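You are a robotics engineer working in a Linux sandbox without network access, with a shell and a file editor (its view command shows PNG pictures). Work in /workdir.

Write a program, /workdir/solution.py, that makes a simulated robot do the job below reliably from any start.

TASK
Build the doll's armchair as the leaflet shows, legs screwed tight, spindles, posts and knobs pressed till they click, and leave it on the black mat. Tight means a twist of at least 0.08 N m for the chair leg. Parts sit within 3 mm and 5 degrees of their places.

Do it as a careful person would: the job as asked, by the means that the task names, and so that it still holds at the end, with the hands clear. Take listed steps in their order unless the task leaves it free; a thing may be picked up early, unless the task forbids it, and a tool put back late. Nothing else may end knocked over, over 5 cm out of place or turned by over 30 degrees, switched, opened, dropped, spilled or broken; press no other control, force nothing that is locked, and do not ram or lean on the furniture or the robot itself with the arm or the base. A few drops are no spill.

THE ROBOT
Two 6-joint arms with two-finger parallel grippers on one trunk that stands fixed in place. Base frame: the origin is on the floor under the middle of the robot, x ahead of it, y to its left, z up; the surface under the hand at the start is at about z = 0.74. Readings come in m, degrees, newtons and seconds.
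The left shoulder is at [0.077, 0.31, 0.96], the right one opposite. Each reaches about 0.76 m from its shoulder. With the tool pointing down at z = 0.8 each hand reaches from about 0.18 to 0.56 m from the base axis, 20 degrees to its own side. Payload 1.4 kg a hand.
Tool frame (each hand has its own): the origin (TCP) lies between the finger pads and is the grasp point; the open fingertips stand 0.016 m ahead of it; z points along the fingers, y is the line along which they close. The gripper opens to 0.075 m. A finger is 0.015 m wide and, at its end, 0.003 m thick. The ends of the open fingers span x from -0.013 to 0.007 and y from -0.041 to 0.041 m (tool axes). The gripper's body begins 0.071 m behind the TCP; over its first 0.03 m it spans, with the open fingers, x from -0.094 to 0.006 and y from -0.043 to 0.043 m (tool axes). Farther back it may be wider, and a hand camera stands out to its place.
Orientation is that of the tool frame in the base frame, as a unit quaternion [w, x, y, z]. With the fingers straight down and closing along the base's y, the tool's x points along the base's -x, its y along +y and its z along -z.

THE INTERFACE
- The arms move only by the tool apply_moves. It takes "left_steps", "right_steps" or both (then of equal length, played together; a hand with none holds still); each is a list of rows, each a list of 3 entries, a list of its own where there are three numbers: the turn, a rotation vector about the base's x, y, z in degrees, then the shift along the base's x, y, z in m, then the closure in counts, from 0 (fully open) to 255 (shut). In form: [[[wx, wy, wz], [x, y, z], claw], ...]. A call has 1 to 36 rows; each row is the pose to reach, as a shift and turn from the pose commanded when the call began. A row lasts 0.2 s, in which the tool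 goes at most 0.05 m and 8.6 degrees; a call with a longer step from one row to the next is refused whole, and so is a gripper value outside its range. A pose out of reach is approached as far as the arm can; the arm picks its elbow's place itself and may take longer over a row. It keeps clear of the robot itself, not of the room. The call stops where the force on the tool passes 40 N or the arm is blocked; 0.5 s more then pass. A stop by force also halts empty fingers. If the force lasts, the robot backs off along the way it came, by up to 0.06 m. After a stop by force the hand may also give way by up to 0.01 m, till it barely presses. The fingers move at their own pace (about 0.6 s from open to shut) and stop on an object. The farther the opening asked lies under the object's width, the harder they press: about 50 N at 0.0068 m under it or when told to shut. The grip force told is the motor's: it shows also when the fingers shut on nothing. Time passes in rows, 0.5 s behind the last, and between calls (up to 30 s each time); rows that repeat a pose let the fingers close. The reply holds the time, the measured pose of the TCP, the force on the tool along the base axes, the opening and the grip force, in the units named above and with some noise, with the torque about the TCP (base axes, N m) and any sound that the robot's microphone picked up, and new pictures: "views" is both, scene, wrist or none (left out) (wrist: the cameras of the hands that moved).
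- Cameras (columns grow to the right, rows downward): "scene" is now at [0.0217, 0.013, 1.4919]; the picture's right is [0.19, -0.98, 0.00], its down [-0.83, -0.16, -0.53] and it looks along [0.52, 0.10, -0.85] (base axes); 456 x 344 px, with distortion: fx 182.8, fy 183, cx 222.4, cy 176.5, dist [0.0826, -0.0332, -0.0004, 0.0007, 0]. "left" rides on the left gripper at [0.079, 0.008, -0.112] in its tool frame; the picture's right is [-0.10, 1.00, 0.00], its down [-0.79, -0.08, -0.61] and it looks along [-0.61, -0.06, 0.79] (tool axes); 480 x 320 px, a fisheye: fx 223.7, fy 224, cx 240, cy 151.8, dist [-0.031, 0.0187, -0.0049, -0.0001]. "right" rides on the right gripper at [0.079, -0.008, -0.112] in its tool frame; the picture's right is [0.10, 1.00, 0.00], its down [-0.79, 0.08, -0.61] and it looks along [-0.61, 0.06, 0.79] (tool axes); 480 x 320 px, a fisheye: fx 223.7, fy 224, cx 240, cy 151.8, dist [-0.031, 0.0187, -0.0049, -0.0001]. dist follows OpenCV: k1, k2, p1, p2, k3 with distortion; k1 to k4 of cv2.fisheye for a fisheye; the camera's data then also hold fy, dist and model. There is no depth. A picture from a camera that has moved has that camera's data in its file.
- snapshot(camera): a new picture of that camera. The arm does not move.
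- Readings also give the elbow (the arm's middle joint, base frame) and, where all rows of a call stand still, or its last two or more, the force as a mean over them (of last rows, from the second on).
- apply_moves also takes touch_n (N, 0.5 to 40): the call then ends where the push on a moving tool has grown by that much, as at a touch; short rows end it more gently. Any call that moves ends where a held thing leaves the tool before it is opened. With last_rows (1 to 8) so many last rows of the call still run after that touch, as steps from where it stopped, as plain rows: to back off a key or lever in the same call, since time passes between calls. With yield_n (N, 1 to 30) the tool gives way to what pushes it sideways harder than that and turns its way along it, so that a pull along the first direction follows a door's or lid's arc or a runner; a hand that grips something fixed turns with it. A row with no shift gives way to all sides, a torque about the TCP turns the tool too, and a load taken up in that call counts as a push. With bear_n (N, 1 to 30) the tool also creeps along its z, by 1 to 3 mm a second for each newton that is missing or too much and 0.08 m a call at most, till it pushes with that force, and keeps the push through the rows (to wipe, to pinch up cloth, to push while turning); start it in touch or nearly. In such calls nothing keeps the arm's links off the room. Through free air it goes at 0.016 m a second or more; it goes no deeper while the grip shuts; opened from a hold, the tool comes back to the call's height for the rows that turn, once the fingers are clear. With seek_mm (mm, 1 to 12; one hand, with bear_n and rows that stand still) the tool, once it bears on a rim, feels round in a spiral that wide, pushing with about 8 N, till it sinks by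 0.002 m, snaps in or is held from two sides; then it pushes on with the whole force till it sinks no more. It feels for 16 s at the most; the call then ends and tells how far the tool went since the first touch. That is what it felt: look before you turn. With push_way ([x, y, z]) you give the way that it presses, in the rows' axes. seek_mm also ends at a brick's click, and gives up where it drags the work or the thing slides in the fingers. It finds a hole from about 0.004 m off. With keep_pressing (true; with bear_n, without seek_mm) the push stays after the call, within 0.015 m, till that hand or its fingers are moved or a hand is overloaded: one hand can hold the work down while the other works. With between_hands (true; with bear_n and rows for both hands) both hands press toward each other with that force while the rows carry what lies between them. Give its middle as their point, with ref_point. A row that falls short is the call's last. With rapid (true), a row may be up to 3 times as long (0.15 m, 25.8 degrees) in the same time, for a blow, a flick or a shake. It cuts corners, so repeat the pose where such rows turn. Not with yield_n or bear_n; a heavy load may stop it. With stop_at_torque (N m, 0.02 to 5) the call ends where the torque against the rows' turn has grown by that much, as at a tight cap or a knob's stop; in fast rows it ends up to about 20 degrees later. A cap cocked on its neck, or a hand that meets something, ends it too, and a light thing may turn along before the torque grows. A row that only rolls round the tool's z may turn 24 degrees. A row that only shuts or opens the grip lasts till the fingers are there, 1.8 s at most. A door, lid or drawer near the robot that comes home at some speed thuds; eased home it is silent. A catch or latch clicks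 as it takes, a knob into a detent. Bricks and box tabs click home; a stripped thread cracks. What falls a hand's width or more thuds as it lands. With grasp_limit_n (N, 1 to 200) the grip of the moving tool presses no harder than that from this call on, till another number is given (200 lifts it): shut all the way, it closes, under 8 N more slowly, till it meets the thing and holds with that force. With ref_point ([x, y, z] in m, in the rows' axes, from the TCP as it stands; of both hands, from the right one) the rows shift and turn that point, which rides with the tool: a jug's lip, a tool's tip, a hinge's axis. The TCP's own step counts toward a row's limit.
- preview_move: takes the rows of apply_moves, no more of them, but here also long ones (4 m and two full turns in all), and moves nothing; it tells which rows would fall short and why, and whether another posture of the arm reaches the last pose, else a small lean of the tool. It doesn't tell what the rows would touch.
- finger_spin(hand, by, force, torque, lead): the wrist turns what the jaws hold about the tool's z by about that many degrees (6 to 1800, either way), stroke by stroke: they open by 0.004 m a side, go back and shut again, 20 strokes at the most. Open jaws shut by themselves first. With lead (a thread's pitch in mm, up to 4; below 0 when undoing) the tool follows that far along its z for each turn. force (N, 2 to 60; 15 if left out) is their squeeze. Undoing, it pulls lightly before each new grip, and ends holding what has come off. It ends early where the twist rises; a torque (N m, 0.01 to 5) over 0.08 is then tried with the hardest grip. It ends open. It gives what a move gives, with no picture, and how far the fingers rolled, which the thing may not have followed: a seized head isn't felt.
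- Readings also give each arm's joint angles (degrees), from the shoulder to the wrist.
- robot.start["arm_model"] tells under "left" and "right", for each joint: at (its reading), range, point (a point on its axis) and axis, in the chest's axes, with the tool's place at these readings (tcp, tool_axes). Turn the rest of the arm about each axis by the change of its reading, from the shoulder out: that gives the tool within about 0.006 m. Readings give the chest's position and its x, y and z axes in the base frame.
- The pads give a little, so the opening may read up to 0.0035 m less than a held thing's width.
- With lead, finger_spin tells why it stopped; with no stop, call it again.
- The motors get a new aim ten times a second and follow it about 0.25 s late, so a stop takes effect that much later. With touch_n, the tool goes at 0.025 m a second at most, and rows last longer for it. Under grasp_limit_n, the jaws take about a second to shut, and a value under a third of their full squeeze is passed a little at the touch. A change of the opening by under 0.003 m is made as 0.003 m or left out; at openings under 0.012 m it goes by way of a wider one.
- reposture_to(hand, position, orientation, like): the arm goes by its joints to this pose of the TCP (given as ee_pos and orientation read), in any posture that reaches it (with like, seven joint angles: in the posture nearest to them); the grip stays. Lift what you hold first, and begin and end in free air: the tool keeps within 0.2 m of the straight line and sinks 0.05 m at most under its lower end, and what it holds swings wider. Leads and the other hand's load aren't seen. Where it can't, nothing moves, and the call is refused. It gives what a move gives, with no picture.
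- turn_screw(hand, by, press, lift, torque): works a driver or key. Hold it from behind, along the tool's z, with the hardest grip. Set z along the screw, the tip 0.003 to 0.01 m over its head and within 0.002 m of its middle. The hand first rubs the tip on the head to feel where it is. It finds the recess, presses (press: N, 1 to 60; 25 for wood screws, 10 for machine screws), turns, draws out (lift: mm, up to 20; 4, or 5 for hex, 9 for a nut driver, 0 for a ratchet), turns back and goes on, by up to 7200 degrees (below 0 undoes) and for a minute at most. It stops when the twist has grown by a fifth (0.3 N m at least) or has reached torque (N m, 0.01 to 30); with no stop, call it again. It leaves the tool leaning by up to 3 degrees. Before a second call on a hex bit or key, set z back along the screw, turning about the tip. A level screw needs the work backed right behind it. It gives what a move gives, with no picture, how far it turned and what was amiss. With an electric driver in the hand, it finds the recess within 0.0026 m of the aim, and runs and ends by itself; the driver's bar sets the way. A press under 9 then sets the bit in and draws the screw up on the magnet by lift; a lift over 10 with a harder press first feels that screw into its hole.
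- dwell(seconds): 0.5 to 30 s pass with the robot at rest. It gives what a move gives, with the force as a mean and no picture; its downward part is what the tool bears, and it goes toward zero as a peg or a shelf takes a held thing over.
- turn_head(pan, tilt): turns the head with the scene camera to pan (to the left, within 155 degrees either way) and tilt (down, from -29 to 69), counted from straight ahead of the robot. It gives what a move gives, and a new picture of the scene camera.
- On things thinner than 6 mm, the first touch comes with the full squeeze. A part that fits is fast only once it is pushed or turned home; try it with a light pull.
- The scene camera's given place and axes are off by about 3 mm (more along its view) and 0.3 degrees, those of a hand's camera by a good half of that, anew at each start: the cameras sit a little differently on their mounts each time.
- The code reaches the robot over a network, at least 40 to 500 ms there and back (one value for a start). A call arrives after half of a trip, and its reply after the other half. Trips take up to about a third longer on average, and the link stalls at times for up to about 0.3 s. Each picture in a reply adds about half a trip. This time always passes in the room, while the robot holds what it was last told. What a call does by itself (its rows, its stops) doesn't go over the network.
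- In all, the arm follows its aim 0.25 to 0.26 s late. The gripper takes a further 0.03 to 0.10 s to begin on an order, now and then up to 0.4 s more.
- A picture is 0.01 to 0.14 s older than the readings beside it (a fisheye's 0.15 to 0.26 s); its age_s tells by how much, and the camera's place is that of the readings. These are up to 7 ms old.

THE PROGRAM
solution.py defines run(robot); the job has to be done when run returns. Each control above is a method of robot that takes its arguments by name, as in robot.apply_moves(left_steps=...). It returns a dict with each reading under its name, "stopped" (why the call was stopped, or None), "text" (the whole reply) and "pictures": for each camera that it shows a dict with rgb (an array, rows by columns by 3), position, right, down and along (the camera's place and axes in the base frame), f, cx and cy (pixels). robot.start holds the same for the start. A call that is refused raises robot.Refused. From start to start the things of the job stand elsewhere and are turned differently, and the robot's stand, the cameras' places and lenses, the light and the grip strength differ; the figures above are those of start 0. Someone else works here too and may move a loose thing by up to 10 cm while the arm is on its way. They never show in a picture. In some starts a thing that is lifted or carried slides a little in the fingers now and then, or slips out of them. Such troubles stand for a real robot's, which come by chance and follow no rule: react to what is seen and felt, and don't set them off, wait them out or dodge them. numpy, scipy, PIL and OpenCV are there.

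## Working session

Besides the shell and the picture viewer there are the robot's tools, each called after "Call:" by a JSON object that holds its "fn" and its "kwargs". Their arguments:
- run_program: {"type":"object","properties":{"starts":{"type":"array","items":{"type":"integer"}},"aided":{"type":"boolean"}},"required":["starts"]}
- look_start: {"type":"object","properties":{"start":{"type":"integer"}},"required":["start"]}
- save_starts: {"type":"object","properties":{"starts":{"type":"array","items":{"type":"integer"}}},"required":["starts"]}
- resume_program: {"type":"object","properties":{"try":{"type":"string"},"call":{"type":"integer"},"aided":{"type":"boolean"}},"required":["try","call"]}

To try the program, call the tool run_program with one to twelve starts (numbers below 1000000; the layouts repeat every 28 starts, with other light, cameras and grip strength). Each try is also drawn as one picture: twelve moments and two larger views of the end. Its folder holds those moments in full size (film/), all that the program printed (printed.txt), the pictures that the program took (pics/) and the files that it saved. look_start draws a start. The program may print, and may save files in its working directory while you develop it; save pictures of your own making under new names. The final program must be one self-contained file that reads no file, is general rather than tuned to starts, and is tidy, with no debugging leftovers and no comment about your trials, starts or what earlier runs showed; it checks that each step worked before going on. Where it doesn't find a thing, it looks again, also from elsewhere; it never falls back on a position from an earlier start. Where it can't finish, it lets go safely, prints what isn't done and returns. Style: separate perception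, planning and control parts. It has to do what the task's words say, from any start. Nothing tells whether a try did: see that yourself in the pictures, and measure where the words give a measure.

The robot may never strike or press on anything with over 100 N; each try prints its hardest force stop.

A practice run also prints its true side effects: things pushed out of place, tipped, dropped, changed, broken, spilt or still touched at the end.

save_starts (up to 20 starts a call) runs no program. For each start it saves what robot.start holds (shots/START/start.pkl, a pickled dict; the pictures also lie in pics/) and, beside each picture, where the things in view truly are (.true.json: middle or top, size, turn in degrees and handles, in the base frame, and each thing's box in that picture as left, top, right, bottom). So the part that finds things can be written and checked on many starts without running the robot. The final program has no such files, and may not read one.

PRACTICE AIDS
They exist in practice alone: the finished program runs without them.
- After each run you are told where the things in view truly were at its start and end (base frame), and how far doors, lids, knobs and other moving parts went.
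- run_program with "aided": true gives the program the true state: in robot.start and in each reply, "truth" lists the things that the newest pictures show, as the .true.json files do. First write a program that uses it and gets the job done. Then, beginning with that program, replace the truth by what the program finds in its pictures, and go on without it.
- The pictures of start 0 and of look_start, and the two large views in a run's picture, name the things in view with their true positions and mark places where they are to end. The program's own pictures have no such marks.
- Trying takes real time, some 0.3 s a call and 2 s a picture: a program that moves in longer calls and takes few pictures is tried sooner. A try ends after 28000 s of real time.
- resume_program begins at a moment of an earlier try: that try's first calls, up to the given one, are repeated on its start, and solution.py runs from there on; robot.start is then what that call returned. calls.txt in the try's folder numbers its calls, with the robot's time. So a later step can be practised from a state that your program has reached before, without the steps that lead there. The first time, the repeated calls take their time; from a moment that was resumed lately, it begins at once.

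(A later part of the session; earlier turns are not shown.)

```bash
cd /workdir; cat src/b2_kinematics.py src/c_vision.py
```

```text
# ======================================================================================
# The arms' kinematics. Joints: base yaw, shoulder, elbow, wrist pitch, wrist yaw, roll.
# ======================================================================================

UPPER_ARM = 0.264
FOREARM = (0.245, 0.060)
WRIST_LINK = 0.074
WRIST_IN_TOOL = vec(-0.044, 0, -0.1663)
TOOL_AT_REST = np.array([[0.0, 0, 1], [0, 1, 0], [-1, 0, 0]])
JOINT_AXES = (2, 1, 1, 1, 2, 0)
JOINT_LIMITS = vec([(-100, 100), (-88, 118), (2, 175), (-88, 88), (-88, 88), (-118, 118)])


def tool_pose(position, bearing=0.0, lean=0.0, roll=0.0):
    """A tool pose that leans from straight down towards a bearing, and is then rolled about its own z."""
    return pose(position) @ turn(z=bearing) @ turn(y=180 - lean) @ turn(z=roll)


def turns(axis, angles):
    """A stack of turns about one axis."""
    out = np.tile(np.eye(4), np.shape(angles) + (1, 1))
    i, j = (axis + 1) % 3, (axis + 2) % 3
    out[..., i, i] = out[..., j, j] = np.cos(np.radians(angles))
    out[..., j, i] = np.sin(np.radians(angles))
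    out[..., i, j] = -out[..., j, i]
    return out


def leeway(q):
    """How many degrees the joints keep from their limits, and the arm from being stretched out."""
    free = np.minimum(q - JOINT_LIMITS[:, 0], JOINT_LIMITS[:, 1] - q).min(-1)
    return np.nan_to_num(np.minimum(free, (q[..., 2] - 24) / 2), nan=-90)


class Linkage:
    """One arm. Its methods take single poses or joint vectors as well as stacks of them."""

    def __init__(self, side):
        self.sign = 1 if side == "left" else -1
        self.foot = vec(0.06, 0.3 * self.sign, 0.96)
        self.offsets = [pose(self.foot), shift(0.02), shift(z=UPPER_ARM) @ turn(y=-90),
                        shift(FOREARM[0], 0, FOREARM[1]), shift(WRIST_LINK), np.eye(4)]
        self.flange = pose(rotation=TOOL_AT_REST) @ pose(-WRIST_IN_TOOL)

    def links(self, q):
        """The frames at the six joints, and at the tool."""
        steps = [offset @ turns(axis, q[..., i]) for i, (offset, axis) in enumerate(zip(self.offsets, JOINT_AXES))]
        return list(itertools.accumulate(steps + [self.flange], np.matmul))

    def tool(self, q):
        return self.links(q)[-1]

    def jacobian(self, q):
        """The tool's turn and shift, in base axes, for a radian of each joint."""
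        links = self.links(q)
        axes = np.array([link[:3, k] for link, k in zip(links, JOINT_AXES)])
        levers = origin(links[-1]) - np.array([origin(link) for link in links[:6]])
        return np.vstack([axes.T, np.cross(axes, levers).T])

    def joints(self, T):
        """The joint angles for a tool pose; not a number if the arm is too short. Limits are not checked."""
        wrist = T[..., :3, :3] @ WRIST_IN_TOOL + origin(T) - self.foot
        base = np.arctan2(wrist[..., 1], wrist[..., 0])
        hand = turns(2, -np.degrees(base))[..., :3, :3] @ T[..., :3, :3] @ TOOL_AT_REST.T
        pitch = np.pi / 2 + wrap(np.arctan2(-hand[..., 2, 0], hand[..., 0, 0]) - np.pi / 2, 2 * np.pi)
        out = np.hypot(wrist[..., 0], wrist[..., 1]) - 0.02 - WRIST_LINK * np.cos(pitch)
        up = wrist[..., 2] + WRIST_LINK * np.sin(pitch)
        forearm = math.hypot(*FOREARM)
        cosine = (out ** 2 + up ** 2 - UPPER_ARM ** 2 - forearm ** 2) / (2 * UPPER_ARM * forearm)
        bend = np.arccos(np.where(np.abs(cosine) < 1, cosine, np.nan))
        shoulder = np.arctan2(out, up) - np.arctan2(forearm * np.sin(bend), UPPER_ARM + forearm * np.cos(bend))
        elbow = bend + math.atan2(FOREARM[1], FOREARM[0])
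        yaw, roll = np.arcsin(np.clip(hand[..., 1, 0], -1, 1)), np.arctan2(-hand[..., 1, 2], hand[..., 1, 1])
        return np.degrees(np.stack([base, shoulder, elbow, pitch - shoulder - elbow + np.pi / 2, yaw, roll], -1))


# ======================================================================================
# Perception: cameras, and fitting the outlines of known things to pictures.
# ======================================================================================

PIXEL_ORIGIN = -0.5
EDGE_NOISE = 1.0


class View(Frame):
    """A picture and the pose of the camera that took it."""

    def __init__(self, picture, local=None, doubt=None, parent=None):
        super().__init__(self.reported(picture) if local is None else local, doubt, parent)
        self.focal = vec(picture["f"], picture.get("fy", picture["f"]))
        self.middle = vec(picture["cx"], picture["cy"])
        self.dist = vec(picture["dist"])
        self.fisheye = picture["model"] == "fisheye"
        self.rgb = np.asarray(picture["rgb"], np.float32)
        self.size = vec(self.rgb.shape[1], self.rgb.shape[0])
        self.smooth = cv2.GaussianBlur(self.rgb, (0, 0), 0.6)

    @staticmethod
    def reported(picture):
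        u, _, vt = np.linalg.svd(np.stack([picture[k] for k in ("right", "down", "along")], 1))
        return pose(picture["position"], u @ vt)

    def _bend(self, r):
        k = self.dist
        r = np.minimum(r, 1.7)
        if self.fisheye:
            return 1 + r ** 2 * (k[0] + r ** 2 * (k[1] + r ** 2 * (k[2] + r ** 2 * k[3])))
        return 1 + r ** 2 * (k[0] + r ** 2 * (k[1] + r ** 2 * k[4]))

    def _skew(self, m):
        if self.fisheye:
            return 0.0
        x, y, (p1, p2) = m[..., 0], m[..., 1], self.dist[2:4]
        return np.stack([2 * p1 * x * y + p2 * (3 * x * x + y * y), p1 * (x * x + 3 * y * y) + 2 * p2 * x * y], -1)

    def project(self, points):
        local = carry(inverse(self.T), points)
        off = np.hypot(local[..., 0], local[..., 1]) + 1e-12
        r = np.arctan2(off, local[..., 2])
        if not self.fisheye:
            r = np.tan(np.minimum(r, 1.3))
        m = local[..., :2] * (r / off)[..., None]
        return (m * self._bend(r)[..., None] + self._skew(m)) * self.focal + self.middle + PIXEL_ORIGIN

    def rays(self, pixels):
        bent = (np.asarray(pixels, float) - self.middle - PIXEL_ORIGIN) / self.focal
        m = bent
        for _ in range(6):
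            m = (bent - self._skew(m)) / self._bend(np.linalg.norm(m, axis=-1))[..., None]
        r = np.linalg.norm(m, axis=-1, keepdims=True) + 1e-12
        angle = r if self.fisheye else np.arctan(r)
        return np.concatenate([m / r * np.sin(angle), np.cos(angle)], -1) @ self.T[:3, :3].T

    def on_level(self, pixels, z):
        rays = self.rays(pixels)
        return self.position + rays * ((z - self.position[2]) / rays[..., 2:])

    def shows(self, pixels, margin=3):
        inside = ((pixels > margin) & (pixels < self.size - 1 - margin)).all(-1)
        if self.fisheye:
            inside &= np.linalg.norm(pixels - self.size / 2, axis=-1) < 0.49 * self.size[0] - margin
        return inside

    def colours(self, pixels):
        pixels = np.asarray(pixels, np.float32)
        grid = pixels.reshape(len(pixels), -1, 2)
        found = cv2.remap(self.smooth, grid, None, cv2.INTER_CUBIC, borderMode=cv2.BORDER_REPLICATE)
        return found.reshape(pixels.shape[:-1] + (3,))


def tint(rgb):
    """Log colour ratios and log brightness. Their differences do not depend on exposure or colour cast."""
    log = np.log(np.maximum(rgb, 0) + 6.0)
    return np.stack([log[..., 0] - log[..., 1], log[..., 1] - log[..., 2], log.mean(-1) / 4], -1)


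def cast(eye, rays, things):
    """For each ray, the range and the tint of the first thing that it meets."""
    ranges, tints = np.full(len(rays), np.inf), np.full((len(rays), 3), np.nan)
    for thing in things:
        back = inverse(thing.T)
        local_eye, local_rays = carry(back, eye), rays @ back[:3, :3].T
        for shape in thing.shapes:
            to_centre = shape.centre - local_eye
            near = np.flatnonzero(to_centre @ to_centre - np.maximum(local_rays @ to_centre, 0) ** 2 < shape.radius ** 2)
            if len(near):
                met = shape.range_along(local_eye, local_rays[near])
                first = met < ranges[near]
                ranges[near[first]] = met[first]
                tints[near[first]] = TINTS.get(shape.material, np.nan)
    return ranges, tints


class Outline:
    """Points on the outlines that some things should show in a view, and the edges found across them."""

    STEP = 0.5

    def __init__(self, view, things, scene, pitch=4.0):
        self.view, self.things = view, things
        points, tangents, owners, creased = [np.zeros((0, 3))], [np.zeros((0, 3))], [np.zeros(0, int)], [np.zeros(0, bool)]
        for index, thing in enumerate(things):
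            T = thing.T
            eye = carry(inverse(T), view.position)
            for shape in thing.shapes:
                for p, t in shape.outline(eye, pitch / view.focal[0]):
                    points.append(carry(T, p))
                    tangents.append(t @ T[:3, :3].T)
                    owners.append(np.full(len(p), index))
                    creased.append(np.full(len(p), isinstance(shape, Board)))
        on = view.shows(view.project(np.concatenate(points)))
        points, tangents, owners, creased = (np.concatenate(values)[on] for values in (points, tangents, owners, creased))
        pixels = view.project(points)
        along = unit(view.project(points + 1e-4 * tangents) - pixels)
        normals = along[:, ::-1] * (1, -1)
        depth = np.linalg.norm(points - view.position, axis=1)
        sides = [cast(view.position, view.rays(pixels + side * normals), scene) for side in (-2.0, 2.0)]
        slack = 0.004 + 0.03 * depth
        near, far = np.minimum(sides[0][0], sides[1][0]), np.maximum(sides[0][0], sides[1][0])
        contrast = (sides[1][1] - sides[0][1])[:, :2]
        seam = ~creased & (far < depth + slack) & (contrast == 0).all(1)
        on = (near > depth - 3 * slack) & (far > depth - slack) & ~seam
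        self.points, self.owners, self.pixels = points[on], owners[on], pixels[on]
        self.along, self.normals = along[on], normals[on]
        self.contrast = contrast[on]

    def jacobian(self, frames):
        """How far each point moves across its edge, in pixels, for a twist of each frame."""
        moved = [self.view.project(self.points + 1e-5 * axis) - self.pixels for axis in np.eye(3)]
        gradient = np.stack([(m * self.normals).sum(1) for m in moved], 1) / 1e-5
        blocks = []
        for frame in frames:
            T = frame.T
            moves = vec([frame in thing.lineage() for thing in self.things])[self.owners] - (frame in self.view.lineage())
            block = np.c_[np.cross(self.points - origin(T), gradient) @ T[:3, :3], gradient @ T[:3, :3]]
            blocks.append(block * moves[:, None])
        return blocks

    def edges(self, reach):
        """For offsets across each point: how well an edge there suits it, and that edge's exact offset."""
        offsets = np.arange(-reach - 2, reach + 2 + self.STEP, self.STEP)
        if not len(self.pixels):
            return np.zeros((0, len(offsets) - 8)), np.zeros((0, len(offsets) - 8))
        line = self.pixels[:, None] + offsets[:, None] * self.normals[:, None]
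        strips = [self.view.colours(line + k * self.along[:, None]) for k in (-1.2, 0, 1.2)]
        profile = np.mean(strips, 0)
        brightness = (profile[:, 8:] + profile[:, :-8]).mean(-1) / 2
        slope = np.linalg.norm(profile[:, 2:] - profile[:, :-2], axis=-1)
        before, here, after = slope[:, 2:-4], slope[:, 3:-3], slope[:, 4:-2]
        peak = (here > before) & (here >= after)
        exact = offsets[4:-4] + self.STEP * np.where(peak, (after - before) / (2 * (2 * here - before - after) + 1e-6), 0)
        askew = np.linalg.norm(strips[2] - strips[0], axis=-1)[:, 4:-4] / 2.4
        strength = np.maximum(here - 0.7 * askew - 1.5, 0) / (2.5 + 0.04 * brightness)
        hue = tint(profile)[..., :2]
        misfit = np.linalg.norm(hue[:, 8:] - hue[:, :-8] - self.contrast[:, None], axis=-1)
        allowed = 0.1 + 0.4 * np.linalg.norm(self.contrast, axis=-1, keepdims=True)
        suits = np.nan_to_num(0.1 + 0.9 * np.exp(-0.5 * (misfit / allowed) ** 2), nan=0.6)
        return peak * self.view.shows(line[:, 4:-4], 1) * suits * strength ** 2 / (1 + strength ** 2), exact

    def support(self, thing=None):
        """The share of a thing's outline that the picture bears out, and the number of points judged."""
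        on = np.ones(len(self.points), bool) if thing is None else self.owners == self.things.index(thing)
        if not on.any():
            return 0.0, 0
        merit, exact = self.edges(2)
        return float(np.minimum(2 * merit * (np.abs(exact) < 1.0), 1).max(1)[on].mean()), int(on.sum())


def share_found(outlines, things):
    """The share of these things' outlines that some pictures bear out."""
    shares, counts = vec([outline.support(thing) for outline in outlines for thing in things]).T
    return shares @ counts / (counts.sum() + 2)


def best_offsets(J, mean, merit, exact, reach, trials):
    """The unknowns x, with prior N(mean, I), for which the offsets J x meet the most edges."""
    rows = np.arange(len(J))
    starts = [np.zeros(len(mean))]
    width = 1.5
    if trials:
        width = max(1.5, reach / 7)
        field = gaussian_filter1d(maximum_filter1d(merit, int(2 * width) | 1, axis=1), 2 * width, axis=1)
        guesses = mean + np.random.default_rng(0).standard_normal((trials, len(mean))) * 1.2
        some = rows[::1 + len(rows) // 500]
        cells = np.clip((guesses @ J[some].T + reach) / Outline.STEP + 0.5, 0, field.shape[1] - 1).astype(int)
        starts += list(guesses[np.argsort(-field[some, cells].sum(1))[:7]])
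    order = np.argsort(-merit, axis=1)[:, :6]
    merit, exact = merit[rows[:, None], order], exact[rows[:, None], order]
    results = []
    for x in starts:
        for sigma in np.geomspace(width * 1.3, 0.55, 9 if trials else 5):
            weight = merit * np.exp(-0.5 * ((exact - (J @ x)[:, None]) / sigma) ** 2)
            score = np.log1p(weight.sum(1) / 0.15).sum()
            weight /= weight.sum(1, keepdims=True) + 0.15
            noise = max(EDGE_NOISE, sigma) ** 2
            information = J.T @ (J * weight.sum(1)[:, None]) / noise
            x = np.linalg.solve(information + np.eye(len(x)), J.T @ (weight * exact).sum(1) / noise + mean)
        results.append((0.3 * score - 0.5 * length(x - mean) ** 2, x, information))
    return max(results, key=lambda result: result[0])[1:]


def fit(frames, sightings, rounds=3):
    """Adjust uncertain frames so that outlines meet edges. A sighting is (view, things to match, things that hide)."""
    priors = [frame.local for frame in frames]
    roots = [frame.doubt for frame in frames]
    state = np.zeros(6 * len(frames))
    for attempt in range(rounds):
        outlines = [Outline(*sighting) for sighting in sightings]
        J = np.vstack([np.hstack([block @ root for block, root in zip(outline.jacobian(frames), roots)])
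                       for outline in outlines])
        if not len(J):
            return outlines
        wide = float(np.clip(3 * np.percentile(np.linalg.norm(J, axis=1), 80), 4, 30))
        reach = int(wide if attempt == 0 else 4 if attempt == rounds - 1 else max(4, wide / 3))
        merit, exact = map(np.vstack, zip(*[outline.edges(reach) for outline in outlines]))
        step, information = best_offsets(J, -state, merit, exact, reach, 1500 if attempt == 0 and reach > 4 else 0)
        state += step
        for i, frame in enumerate(frames):
            frame.local = priors[i] @ pose_of(roots[i] @ state[6 * i:6 * i + 6])
    covariance = np.linalg.inv(information + np.eye(len(state)))
    for i, frame in enumerate(frames):
        frame.doubt = roots[i] @ np.linalg.cholesky(covariance[6 * i:6 * i + 6, 6 * i:6 * i + 6])
    return [Outline(*sighting) for sighting in sightings]


class Evidence:
    """Where a view shows a shape's material, unexplained by the known scene: +1 there, -1 where not, 0 where it cannot tell."""

    def __init__(self, view, scene, shape, highest):
        self.view, self.stride = view, 2 if view.fisheye else 1
        pixels = np.stack(np.meshgrid(*[np.arange(0, size, self.stride) for size in view.size]), -1)
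        ranges, expected = np.full(pixels.shape[:2], np.inf), np.full(pixels.shape[:2] + (3,), np.nan)
        rays, on = view.rays(pixels), view.shows(pixels)
        on &= rays[..., 2] < -0.1
        ranges[on], expected[on] = cast(view.position, rays[on], scene)
        seen = tint(view.smooth[::self.stride, ::self.stride])
        known = np.isfinite(expected[..., 0])
        seen -= np.median((seen - expected)[known], 0) if known.any() else 0
        expected, near = np.nan_to_num(expected), np.ones((3, 3), np.uint8)
        expected = np.clip(seen, cv2.erode(expected, near), cv2.dilate(expected, near))
        pixels_across = np.median(np.ptp(shape.probes[:, :3], axis=0)) * view.focal[0] / ranges
        towards = (TINTS[shape.material] - expected) * np.clip(pixels_across / 6.5, 0.55, 1)[..., None]
        apart = np.linalg.norm(towards, axis=-1)
        share = ((seen - expected) * towards).sum(-1) / (apart ** 2 + 1e-6)
        astray = np.linalg.norm(seen - expected - np.clip(share, 0, 1.5)[..., None] * towards, axis=-1)
        heights = view.position[2] + np.where(known, ranges, 0) * rays[..., 2]
        unsure = (cv2.dilate(1 - known.astype(np.uint8), near, iterations=2) > 0) | (apart < 0.11) | (heights > highest)
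        self.map = np.clip(5 * (share - 0.45), -1, 1) * np.clip(2 - astray / 0.11, 0, 1) * ~unsure
        self.pixels = pixels[self.map > 0.3]

    def at(self, points):
        cells = np.round(self.view.project(points) / self.stride).astype(int)
        inside = ((cells >= 0) & (cells < self.map.shape[::-1])).all(-1)
        cells = np.clip(cells, 0, np.array(self.map.shape[::-1]) - 1)
        return self.map[cells[..., 1], cells[..., 0]] * inside

    def likeness(self, shape, poses):
        """For each pose of a shape, about 1 if the material fills it and not the bench around it."""
        body = carry(poses, shape.probes[::1 + len(shape.probes) // 60, :3] * 0.92 + 0.08 * shape.centre)
        around = carry(poses, halo(shape))
        aside = np.abs(around[..., 2] - carry(poses, shape.centre[None])[..., 2]) < 0.008
        inner, outer = self.at(body), self.at(around) * aside
        filled = inner.sum(1) / (np.abs(inner).sum(1) + 0.3 * inner.shape[1])
        return 1.3 * filled - np.maximum(outer, 0).sum(1) / (aside.sum(1) + 1)


def halo(shape, distance=0.009):
    """Points all round a shape, at some distance from it."""
    balls = shape.probes[::1 + len(shape.probes) // 40]
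    ways = unit(vec([way for way in itertools.product((-1, 0, 1), repeat=3) if np.count_nonzero(way) in (1, 2)]))
    points = (balls[:, None, :3] + (balls[:, None, 3:] + distance) * ways).reshape(-1, 3)
    points = points[shape.clearance(points) > 0.8 * distance]
    return points[::1 + len(points) // 150]


def find_mat(view):
    """Roughly where the mat's middle is: a square that is not green, amid green, between the racks."""
    step = 0.004
    xs, ys = np.arange(0.05, 0.85, step), np.arange(-0.7, 0.7, step)
    ground = np.stack([*np.meshgrid(xs, ys, indexing="ij"), np.full((len(xs), len(ys)), TABLE)], -1)
    seen = tint(view.colours(view.project(ground)))
    green = seen[..., 0] < np.percentile(seen[30:140, 75:275, 0], 25) + 0.11
    x, y = np.meshgrid(np.arange(-45, 46) * step, np.arange(-100, 101) * step, indexing="ij")
    off = np.maximum(np.abs(x), np.abs(y))
    pattern = 1.0 * (off < MAT_SIDE / 2 + 0.03) - 2.0 * (off < MAT_SIDE / 2)
    for middle, size, *_ in RACKS:
        pattern -= (np.abs(x - middle[0] / 1000) < size[0] / 2000) & (np.abs(y - middle[1] / 1000) < size[1] / 2000)
    score = cv2.filter2D(2.0 * green - 1, -1, pattern, borderType=cv2.BORDER_CONSTANT)
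    score[(xs < 0.25) | (xs > 0.6)] = score[:, np.abs(ys) > 0.3] = -np.inf
    return ground[np.unravel_index(score.argmax(), score.shape)]
```

```bash
cd /workdir; cat src/d_world.py src/e_planning.py
```

```text
# ======================================================================================
# Perception: what the program believes about its hands, the workplace and the parts.
# ======================================================================================

BACKLASH = vec(0.13, 0.06, 0.06, 0.1, 0.1, 0.08)
FOUND = 0.45


def widen(doubt, more):
    return np.linalg.cholesky(doubt @ doubt.T + more @ more.T + 1e-14 * np.eye(6))


class Misreading:
    """A Kalman filter for how far a hand truly is from where its motors read it, as a twist in the tool's axes."""

    LOCAL = spread(tilt=0.25, yaw=0.25, xy=0.0012, z=0.0012)
    RANGE = 25.0

    def __init__(self, linkage):
        self.linkage, self.last = linkage, vec(0, 30, 90, 30, 0, 0)
        self.mean = np.zeros(self.features(self.last).shape[1])
        self.covariance = np.eye(len(self.mean))

    def features(self, q):
        T, J, angle = self.linkage.tool(q), self.linkage.jacobian(q), np.radians(q)
        to_tool = np.kron(np.eye(2), T[:3, :3].T)
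        per_degree = np.radians(to_tool @ J)
        of_base = np.block([[np.eye(3), np.zeros((3, 3))], [np.cross(np.eye(3), origin(T) - self.linkage.foot).T, np.eye(3)]])
        waves = [0.6 + 0 * q, 0.6 * np.sin(angle), 0.6 * np.cos(angle), 0.25 * np.sin(2 * angle), 0.25 * np.cos(2 * angle), 1.2 * J[5]]
        return np.hstack([self.LOCAL, spread(2.5, 2.5, 0.002, 0.002), to_tool @ of_base @ spread(0.3, 0.4, 0.003, 0.002)]
                         + [per_degree * wave for wave in waves])

    def _moved_to(self, q):
        kept = np.ones(len(self.mean))
        kept[:6] = 0.97 * math.exp(-length(q - self.last) / self.RANGE)
        return kept * self.mean, np.outer(kept, kept) * self.covariance + np.diag(1 - kept ** 2)

    def expected(self, q):
        """The twist at these joint angles, and the root of its covariance."""
        H, (mean, covariance) = self.features(q), self._moved_to(q)
        return H @ mean, np.linalg.cholesky(H @ covariance @ H.T)

    def learn(self, q, twist, doubt):
        """Take over what a picture made of the expected twist."""
        H, (mean, covariance) = self.features(q), self._moved_to(q)
        before = H @ covariance @ H.T
        gain = covariance @ H.T @ np.linalg.inv(before)
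        self.mean = mean + gain @ (twist - H @ mean)
        self.covariance = covariance - gain @ (before - doubt @ doubt.T) @ gain.T
        self.last = q


class Hand(Frame):
    """An arm and its gripper. The frame is the true pose of the tool."""

    def __init__(self, side, reply):
        super().__init__(np.eye(4))
        self.side, self.linkage = side, Linkage(side)
        self.misreading = Misreading(self.linkage)
        self.held = self.q = None
        self.read(reply)
        mount = inverse(self.reading) @ View.reported(reply["pictures"][side])
        self.camera = Frame(mount, spread(0.2, 0.2, 0.0018, 0.0018), self)

    def read(self, reply):
        quaternion = np.roll(reply[self.side + "_orientation"], -1)
        motors = self.linkage.joints(pose(reply[self.side + "_ee_pos"], Rotation.from_quat(quaternion).as_matrix()))
        self.q = motors if self.q is None else np.clip(self.q, motors - BACKLASH, motors + BACKLASH)
        self.reading = self.linkage.tool(self.q)
        self.width = reply[self.side + "_gripper_width"]
        self.force = vec(reply.get(self.side + "_mean force", reply[self.side + "_wrist_force"]))
        self.torque = vec(reply[self.side + "_ft_torque"])
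        twist, self.doubt = self.misreading.expected(self.q)
        self.local = self.reading @ pose_of(twist)
        self.things = self.body(self, self.q, self.width)

    def body(self, tool, q, width):
        """The fingers, the housing, the camera's case and the links, for a tool frame and its joint angles."""
        frames = self.linkage.links(q)
        things = [Thing("finger", shapes, shift(y=sign * width / 2), parent=tool) for sign, shapes in FINGERS.items()]
        things += [Thing("housing", HOUSING, np.eye(4), parent=tool), Thing("camera", CAMERA, np.eye(4), parent=tool)]
        return things + [Thing("link", shapes, frames[joint] @ place) for joint, place, shapes in LINKS]

    def body_at(self, T, width):
        return self.body(Frame(T), self.rough_joints(T), width)

    def sees(self, point):
        sight = carry(inverse(self.camera.T), point)
        return length(sight) < 0.35 and angle_between(sight, vec(0, 0, 1)) < 45

    def learn(self):
        self.misreading.learn(self.q, twist_of(inverse(self.reading) @ self.local), self.doubt)

    def error_at(self, q):
        return pose_of(self.misreading.expected(q)[0])

    def rough_joints(self, T):
        """About what the joints read when the tool is truly at this pose, or at each of a stack."""
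        return self.linkage.joints(T @ inverse(self.error_at(vec(0, 30, 90, 30, 0, 0))))

    def joints_for(self, T):
        q = self.rough_joints(T)
        for _ in range(2):
            if np.isnan(q).any():
                break
            q = self.linkage.joints(T @ inverse(self.error_at(q)))
        return q


class Part(Thing):
    """A part of the kit. Its state is unseen, racked, loose, held or mounted; it is done once it is fast in its place."""

    def __init__(self, name, local=None, parent=None, state="unseen"):
        super().__init__(name, SHAPES[name], np.eye(4) if local is None else local, np.zeros((6, 6)), parent)
        self.state = state
        self.turned, self.done, self.taken_from = 0.0, False, None

    @property
    def middle(self):
        return carry(self.T, self.shapes[0].centre)

    @property
    def lengthwise(self):
        return np.eye(3)[np.ptp(self.shapes[0].probes[:, :3], axis=0).argmax()]

    @property
    def pins(self):
        """The points at which the part meets the chair, in its own axes."""
        return vec([shape.centre for shape in self.shapes if isinstance(shape, Hole) and shape.normal[2] < 0] or [(0, 0, 0)])

    def doubt_on_bench(self, **sizes):
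        return seen_from(pose(-self.middle) @ self.T, spread(**sizes))

    def drift(self):
        """How the part may have moved unseen since the last picture."""
        if self.state == "held":
            turned = 4.0 if self.name == "knob" else 1.0 if self.name == "seat" else 0.35
            return seen_from(self.local, np.diag(np.r_[np.radians([turned, max(turned, 1.0), turned]), 0.0008, 0.0002, 0.0008]))
        if self.state == "loose":
            return self.doubt_on_bench(tilt=0.1, yaw=1.0, xy=0.0015, z=0.0002)
        return spread(tilt=0.4, xy=0.0004, z=0.0002)


class World:
    def __init__(self, reply):
        self.hands = [Hand(side, reply) for side in ("left", "right")]
        self.station = Frame(shift(z=TABLE))
        self.head = None
        self.mat, self.bench, self.border = (Thing(name, shapes, np.eye(4), parent=self.station) for name, shapes in
                                             (("mat", MAT), ("bench", BENCH), ("border", BENCH_BORDER)))
        self.leaflet = Thing("leaflet", LEAFLET, shift(0.17), parent=self.station)
        self.pedestal = Thing("pedestal", PEDESTAL, np.eye(4))
        self.racks, self.parts = [], [Part(name) for name in ("seat", "arm", "arm", "crest", "knob", "knob")]
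        self.chair = self.parts[0]
        for middle, (depth, width, height), foot, pitch, rods in RACKS:
            rack = Thing("rack", [Board(oblong(depth, width), 0, height, "rack")], shift(*millimetres(middle)), parent=self.station)
            self.racks.append(rack)
            self.parts += [Part(name, pose(millimetres(0, pitch * (i - (len(rods) - 1) / 2), foot)), rack, "racked")
                           for i, name in enumerate(rods)]

    def other(self, hand):
        return self.hands[hand is self.hands[0]]

    def assembly(self, part):
        """A part and all that is mounted on it."""
        return [other for other in self.parts if part in other.lineage()]

    def occupant(self, seating):
        """The part that is at a place on the chair, home or on its way there; None if there is none."""
        for part in self.parts:
            if part.name == seating.name and part.state in ("held", "mounted"):
                offset = carry(inverse(self.chair.T @ seating.pose), part.position)
                if length(offset[:2]) < 0.012 and offset[2] < seating.mouths[0] + 0.008:
                    return part
        return None

    def surroundings(self):
        fixtures = [self.mat, self.bench, self.border, self.leaflet, self.pedestal] + self.racks
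        return fixtures + [part for part in self.parts if part.state != "unseen"]

    def scene(self, view):
        """All that may show in a view."""
        return self.surroundings() + view.bodies

    def view(self, name, picture):
        """A view. That of a hand's camera holds only until a hand is moved; that of the scene camera keeps."""
        if name == "scene":
            view = View(picture, np.eye(4), parent=self.head)
            view.bodies = [thing for hand in self.hands for thing in hand.body(Frame(hand.T), hand.q, hand.width)]
        else:
            view = View(picture, np.eye(4), parent=self.hands[name == "right"].camera)
            view.bodies = [thing for hand in self.hands for thing in hand.things if (thing.name, hand.side) != ("camera", name)]
        return view

    def match(self, views, hands, subjects):
        """Fit hands and parts to views. The workplace and the racked rods are the landmarks."""
        matched = [self.mat, self.bench] + self.racks + [part for part in self.parts if part.state == "racked"]
        matched += [part for part in self.parts if part not in matched and any(s in part.lineage() for s in subjects)]
        return fit(hands + subjects, [(view, matched, self.scene(view)) for view in views])

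    def track(self, pictures, subjects=(), least=FOUND):
        """Bring the hands and these parts up to date with new pictures. Gives the parts that are not about where they were."""
        views, subjects = [self.view(name, picture) for name, picture in pictures.items()], list(subjects)
        hands = [hand for hand in self.hands if any(hand in frame.lineage() for frame in views + subjects)]
        priors = [(frame, frame.local, frame.doubt) for frame in hands + subjects]
        missing = []
        for boldness in (1, 6, 0):
            for frame, local, doubt in priors:
                frame.local = local
                frame.doubt = doubt if frame in hands else widen(doubt, frame.drift() * (boldness if frame in missing else 1))
            sought = [part for part in subjects if boldness or part not in missing]
            outlines = self.match(views, hands, sought)
            if boldness:
                missing = [part for part in sought if share_found(outlines, self.assembly(part)) < least]
            if not missing:
                break
        for hand in hands:
            hand.learn()
        return missing

    def calibrate(self, hand, picture):
        """Find how a camera sits on its hand, from the fingers in its picture."""
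        view = self.view(hand.side, picture)
        tips = [Thing("finger", finger.shapes[:2], finger.local, parent=hand) for finger in hand.things[:2]]
        return fit([hand.camera], [(view, tips, self.scene(view))])

    def survey(self, picture):
        """Find the workplace and the leaflet in a picture of the scene camera. Tells whether that worked."""
        self.head = Frame(View.reported(picture), spread(0.3, 0.3, 0.003, 0.005))
        view = self.view("scene", picture)
        self.station.local, self.station.doubt = pose(find_mat(view)), spread(yaw=2, xy=0.008)
        landmarks = [self.mat, self.bench] + self.racks + [part for part in self.parts if part.state == "racked"]
        found = fit([self.head, self.station], [(view, landmarks, self.scene(view))], 4)[0].support()[0] > 0.5
        tried = []
        for y, yaw in itertools.product((-0.08, 0, 0.08), (-9, 9)):
            self.leaflet.local, self.leaflet.doubt = shift(0.215, y) @ turn(z=yaw), spread(yaw=5, xy=0.03)
            outline = fit([self.leaflet], [(view, [self.leaflet], self.scene(view))], 4)[0]
            tried.append((np.prod(outline.support()), self.leaflet.local))
        self.leaflet.local = max(tried, key=lambda trial: trial[0])[1]
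        return found

    def evidence(self, view, part):
        scene = [thing for thing in self.scene(view) if thing not in self.assembly(part)]
        return Evidence(view, scene, part.shapes[0], TABLE + 0.01)

    def is_gone(self, part, view):
        """Whether a view shows bare bench where a loose part is believed to lie."""
        return self.evidence(view, part).likeness(part.shapes[0], part.T[None])[0] < -0.3

    def on_bench(self, points, margin=0.0):
        local = carry(inverse(self.station.T), points)[..., :2]
        return ((local > BENCH_SPAN[0] + margin) & (local < BENCH_SPAN[1] - margin)).all(-1)

    def floor_at(self, point):
        return MAT_TOP if np.abs(carry(inverse(self.station.T), point)[:2]).max() < MAT_SIDE / 2 else TABLE

    def stands_on_mat(self):
        feet = carry(inverse(self.station.T) @ self.chair.T, millimetres([(x, y, -118) for x, y in STUDS]))
        return self.chair.T[2, 2] > 0.99 and np.abs(feet[:, :2]).max() < MAT_SIDE / 2 - 0.005

    def guesses(self, part, evidence, near=None, within=1.0):
        """The likeliest ways for a part to lie where a view shows its material."""
        shape, found = part.shapes[0], []
        others = self.racks + [other for other in self.parts if other.state != "unseen" and part not in other.lineage()]
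        for rank, rest in enumerate(self.rests(part)):
            spots = evidence.view.on_level(evidence.pixels, TABLE + carry(rest, shape.centre)[2])
            spots = spots[self.on_bench(spots) & (near is None or np.linalg.norm((spots - near)[:, :2], axis=1) < within)]
            pitch = max(0.003, shape.radius / 18)
            spots = spots[np.unique(np.round(spots / pitch), axis=0, return_index=True)[1]]
            spots = spots[np.min([other.clearance(spots) for other in others], axis=0) > 0.005]
            yaws = turns(2, np.arange(0, 180, 7.5 if shape.radius > 0.02 else 45))
            for some in np.array_split(spots, 1 + len(spots) // 100) if len(spots) else []:
                poses = (np.array([shift(x, y, self.floor_at((x, y, 0))) for x, y, _ in some])[:, None] @ yaws @ rest).reshape(-1, 4, 4)
                scores = evidence.likeness(shape, poses) - 0.02 * rank - 0.3 * ~self.on_bench(origin(poses), 0.025)
                found += [(scores[i], poses[i]) for i in np.argsort(-scores)[:2]]
        return sorted(found, key=lambda guess: -guess[0])

    def candidates(self, part, view, near=None, within=1.0):
        """Poses at distinct places where a view seems to show a part, the likeliest first."""
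        found, middle = [], part.shapes[0].centre
        for score, T in self.guesses(part, self.evidence(view, part), near, within):
            if score > 0.3 and all(length(carry(T, middle) - carry(other, middle)) > 0.018 for other in found):
                found.append(T)
        return found

    def identify(self, part, view, guesses):
        """Try the ways in which a part may lie about some guessed poses, and keep the one that suits the view best.

        Gives the share of its outline that is found then.
        """
        shape, tried = part.shapes[0], []
        sizes = np.ptp(shape.probes[:, :3], axis=0)
        step, doubt = (180, 4) if sizes.max() > 2 * np.median(sizes) else (90, 4) if shape.radius > 0.02 else (30, 10)
        part.state = "loose"
        for guess, (rank, rest) in itertools.product(guesses, enumerate(self.rests(part))):
            middle, along = carry(guess, shape.centre), heading(rest[:3, :3] @ part.lengthwise)
            for yaw in heading(guess[:3, :3] @ part.lengthwise) + np.arange(0, 360, 360 if upright_turning(part, rest) else step):
                stand = Frame(shift(*middle[:2], self.floor_at(middle)) @ turn(z=yaw), spread(yaw=doubt, xy=0.005))
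                stand.doubt[3, 3] *= 2.5 if step == 180 else 1
                part.parent, part.local = stand, turn(z=-along) @ rest
                share, count = fit([stand], [(view, self.assembly(part), self.scene(view))], 4)[0].support()
                tried.append(((share - 0.5 - 0.03 * (rank > 0)) * count, share * count / (count + 2), part.T))
        _, share, part.local = max(tried, key=lambda trial: trial[0])
        part.parent = None
        part.doubt = part.drift()
        return share

    def choose_pose(self, part, pictures, guesses, doubt):
        """Try guesses at a part's pose in its parent's axes, and keep the one that suits the pictures best. Gives the share found."""
        views, tried = [self.view(name, picture) for name, picture in pictures.items()], []
        for part.local in guesses:
            part.doubt = seen_from(part.local, doubt)
            tried.append((share_found(self.match(views, [], [part]), [part]), part.local))
        share, part.local = max(tried, key=lambda trial: trial[0])
        part.doubt = part.drift()
        return share

    def rests(self, part):
        """The ways in which a part can lie; the chair has more of them once it has its legs."""
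        mounted = self.assembly(part)
        if len(mounted) < 5:
            return RESTS[part.name]
        balls = np.vstack([carry_probes(inverse(part.T) @ other.T, other.probes) for other in mounted])
        attitudes = [np.eye(4)] + [turn(x=180), *[turn(x=SIDE_ANGLE) @ turn(z=yaw) for yaw in range(0, 360, 90)]] * (len(mounted) == 5)
        return [resting(balls, part.shapes[0].centre, T) for T in attitudes]


def upright_turning(part, T):
    return isinstance(part.shapes[0], Turning) and abs(T[2, 2]) > 0.9


# ======================================================================================
# Planning: clearances and routes.
# ======================================================================================

ROUTE_MARGIN = 0.015
JOINT_LEVERS = vec(0.45, 0.45, 0.35, 0.28, 0.22, 0.12)


class Stuck(Exception):
    """A step cannot be done, or did not work."""


class NoWay(Stuck):
    """No free way to a pose was found."""


def clearance(probes, obstacles, enough=0.03):
    """For each set of balls in a stack, the least distance to any obstacle; what is beyond enough is not told apart."""
    least = np.full(len(probes), enough)
    if not probes.size:
        return least
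    middles = (probes[..., :3].min(1) + probes[..., :3].max(1)) / 2
    radii = (np.linalg.norm(probes[..., :3] - middles[:, None], axis=-1) + probes[..., 3]).max(1)
    for thing in obstacles:
        near = np.flatnonzero(thing.clearance(middles) < radii + enough)
        if len(near):
            least[near] = np.minimum(least[near], (thing.clearance(probes[near, :, :3]) - probes[near, :, 3]).min(1))
    return least


class Space:
    """The room that one hand has to move in, at some opening and with what it holds.

    Unless others are given, the other hand counts where it is now. With bare, the load is left out.
    """

    def __init__(self, world, hand, width=None, ignoring=(), others=None, bare=False):
        self.hand = hand
        width = hand.width if width is None else width
        load = world.assembly(hand.held) if hand.held else []
        things = world.surroundings() + (world.other(hand).things if others is None else others)
        self.floor = [world.mat, world.border]
        self.obstacles = [thing for thing in things if thing not in [*load, *ignoring, *self.floor, world.bench]]
        self.obstacles.append(Thing("neighbours", NEIGHBOURS, np.eye(4), parent=world.station))
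        fingers, housing, camera = (np.vstack([carry_probes(thing.local, thing.probes) for thing in things])
                                    for things in np.split(np.array(hand.body(None, hand.q, width)[:4]), (2, 3)))
        for group in (fingers, housing, camera):
            group[:, 3] += 0.03 * np.maximum(np.linalg.norm(group[:, :3], axis=1) - 0.02, 0)
        self.groups = [fingers, housing, camera] + [carry_probes(inverse(hand.T) @ part.T, part.probes) for part in load if not bare]
        self.error = hand.error_at(hand.q)

    def clearance(self, q, tools=None):
        """The clearance at each of a stack of joint vectors. The fingers may come nearer to the bench than the rest."""
        frames = self.hand.linkage.links(q)
        tools = frames[-1] @ self.error if tools is None else tools
        stacks = [carry_probes(tools, group) for group in self.groups]
        stacks += [carry_probes(frames[joint] @ place, shapes[0].probes[:-16:6]) for joint, place, shapes in LINKS[1:]]
        over_bench = [clearance(stack, self.floor) for stack in stacks]
        over_bench[0] += 0.005 * (over_bench[0] > -0.0005)
        return np.min(over_bench + [clearance(stack, self.obstacles) for stack in stacks], axis=0)

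    def clearance_at(self, tools):
        """The clearance at each of a stack of true tool poses; negative where the arm cannot get there."""
        q = self.hand.rough_joints(tools)
        return np.where(leeway(q) > 1, self.clearance(np.nan_to_num(q), tools), -1.0)

    def withdrawal(self, T):
        """A pose straight back from T, in the plane of the pads, where the hand is well clear; None if there is none."""
        distances, angles = np.arange(0, 0.091, 0.0075), np.radians(vec(0, 25, 50, 75, -25))
        ways = T @ np.array([[shift(d * math.sin(a), 0, -d * math.cos(a)) for d in distances] for a in angles])
        room = self.clearance_at(ways.reshape(-1, 4, 4)).reshape(ways.shape[:2])
        free = np.minimum.accumulate(room[:, 1:], axis=1) > np.clip(room[0, 0] - 0.001, -0.003, 0.002)
        merit = np.minimum(room, ROUTE_MARGIN)[:, 1:] - 0.05 * np.abs(distances[1:] - 0.05) - 0.002 * np.abs(angles)[:, None]
        return ways[:, 1:][free][merit[free].argmax()] if free.any() else None

    def passes(self, a, b, room_a, room_b):
        """Whether the straight way between two joint vectors is free. Near its ends it may be as tight as they are."""
        span = length(np.radians(b - a) * JOINT_LEVERS)
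        share = np.linspace(0, 1, int(span / 0.012) + 3)[1:-1]
        needed = np.minimum(ROUTE_MARGIN, np.minimum(room_a + 0.1 * span * share, room_b + 0.1 * span * (1 - share))) - 0.002
        return all((self.clearance(a + np.outer(share[i::3], b - a)) > needed[i::3]).all() for i in range(min(3, len(share))))

    def waypoints(self, start, goal, count):
        """Postures above and around the straight way."""
        random = np.random.default_rng(count)
        share = np.clip(random.uniform(-0.3, 1.3, (count, 1)), 0, 1)
        tools = self.hand.linkage.tool(start + share * (goal - start) + random.normal(0, 1, (count, 6)) * count / 25)
        tools[:, :3, 3] += random.uniform((-0.1, -0.06, 0), (0.03, 0.06, 0.3), (count, 3)) * random.uniform(0.2, 1, (count, 1))
        q = self.hand.linkage.joints(tools)
        q[:, 3:] = np.clip(q[:, 3:], JOINT_LIMITS[3:, 0] + 6, JOINT_LIMITS[3:, 1] - 6)
        return q[leeway(q) > 4]

    def route(self, goal):
        """Joint vectors that lead to the goal on free straight ways."""
        ends = np.array([self.hand.q, goal])
        end_room = self.clearance(ends)
        if self.passes(*ends, *end_room):
            return [goal]
        for count in (100, 400):
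            vias = self.waypoints(*ends, count)
            room = self.clearance(vias)
            nodes, room = np.vstack([ends, vias[room > ROUTE_MARGIN]]), np.r_[end_room, room[room > ROUTE_MARGIN]]
            cost = np.linalg.norm(np.radians(nodes[:, None] - nodes) * JOINT_LEVERS, axis=-1) + 0.02
            cost += 0.5 * (np.maximum(1.0 - origin(self.hand.linkage.tool(nodes))[:, 2], 0) + 4 * (0.03 - room))
            cost[0, 1], free = np.inf, set()
            for _ in range(count // 2):
                way = cheapest_way(cost, 0, 1)
                if way is None:
                    break
                for a, b in zip(way, way[1:]):
                    if (a, b) not in free and not self.passes(nodes[a], nodes[b], room[a], room[b]):
                        cost[a, b] = np.inf
                        cost[:, b] += 0.03 * (b != 1)
                        cost[a] += 0.03 * (a != 0)
                        break
                    free.add((a, b))
                else:
                    return list(nodes[way[1:]])
        raise NoWay(f"no free way for the {self.hand.side} hand")


def cheapest_way(cost, start, goal):
    total, before = dijkstra(np.where(np.isfinite(cost), cost, 0), indices=start, return_predecessors=True)
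    if not np.isfinite(total[goal]):
        return None
    way = [goal]
    while way[0] != start:
        way.insert(0, before[way[0]])
    return way
```

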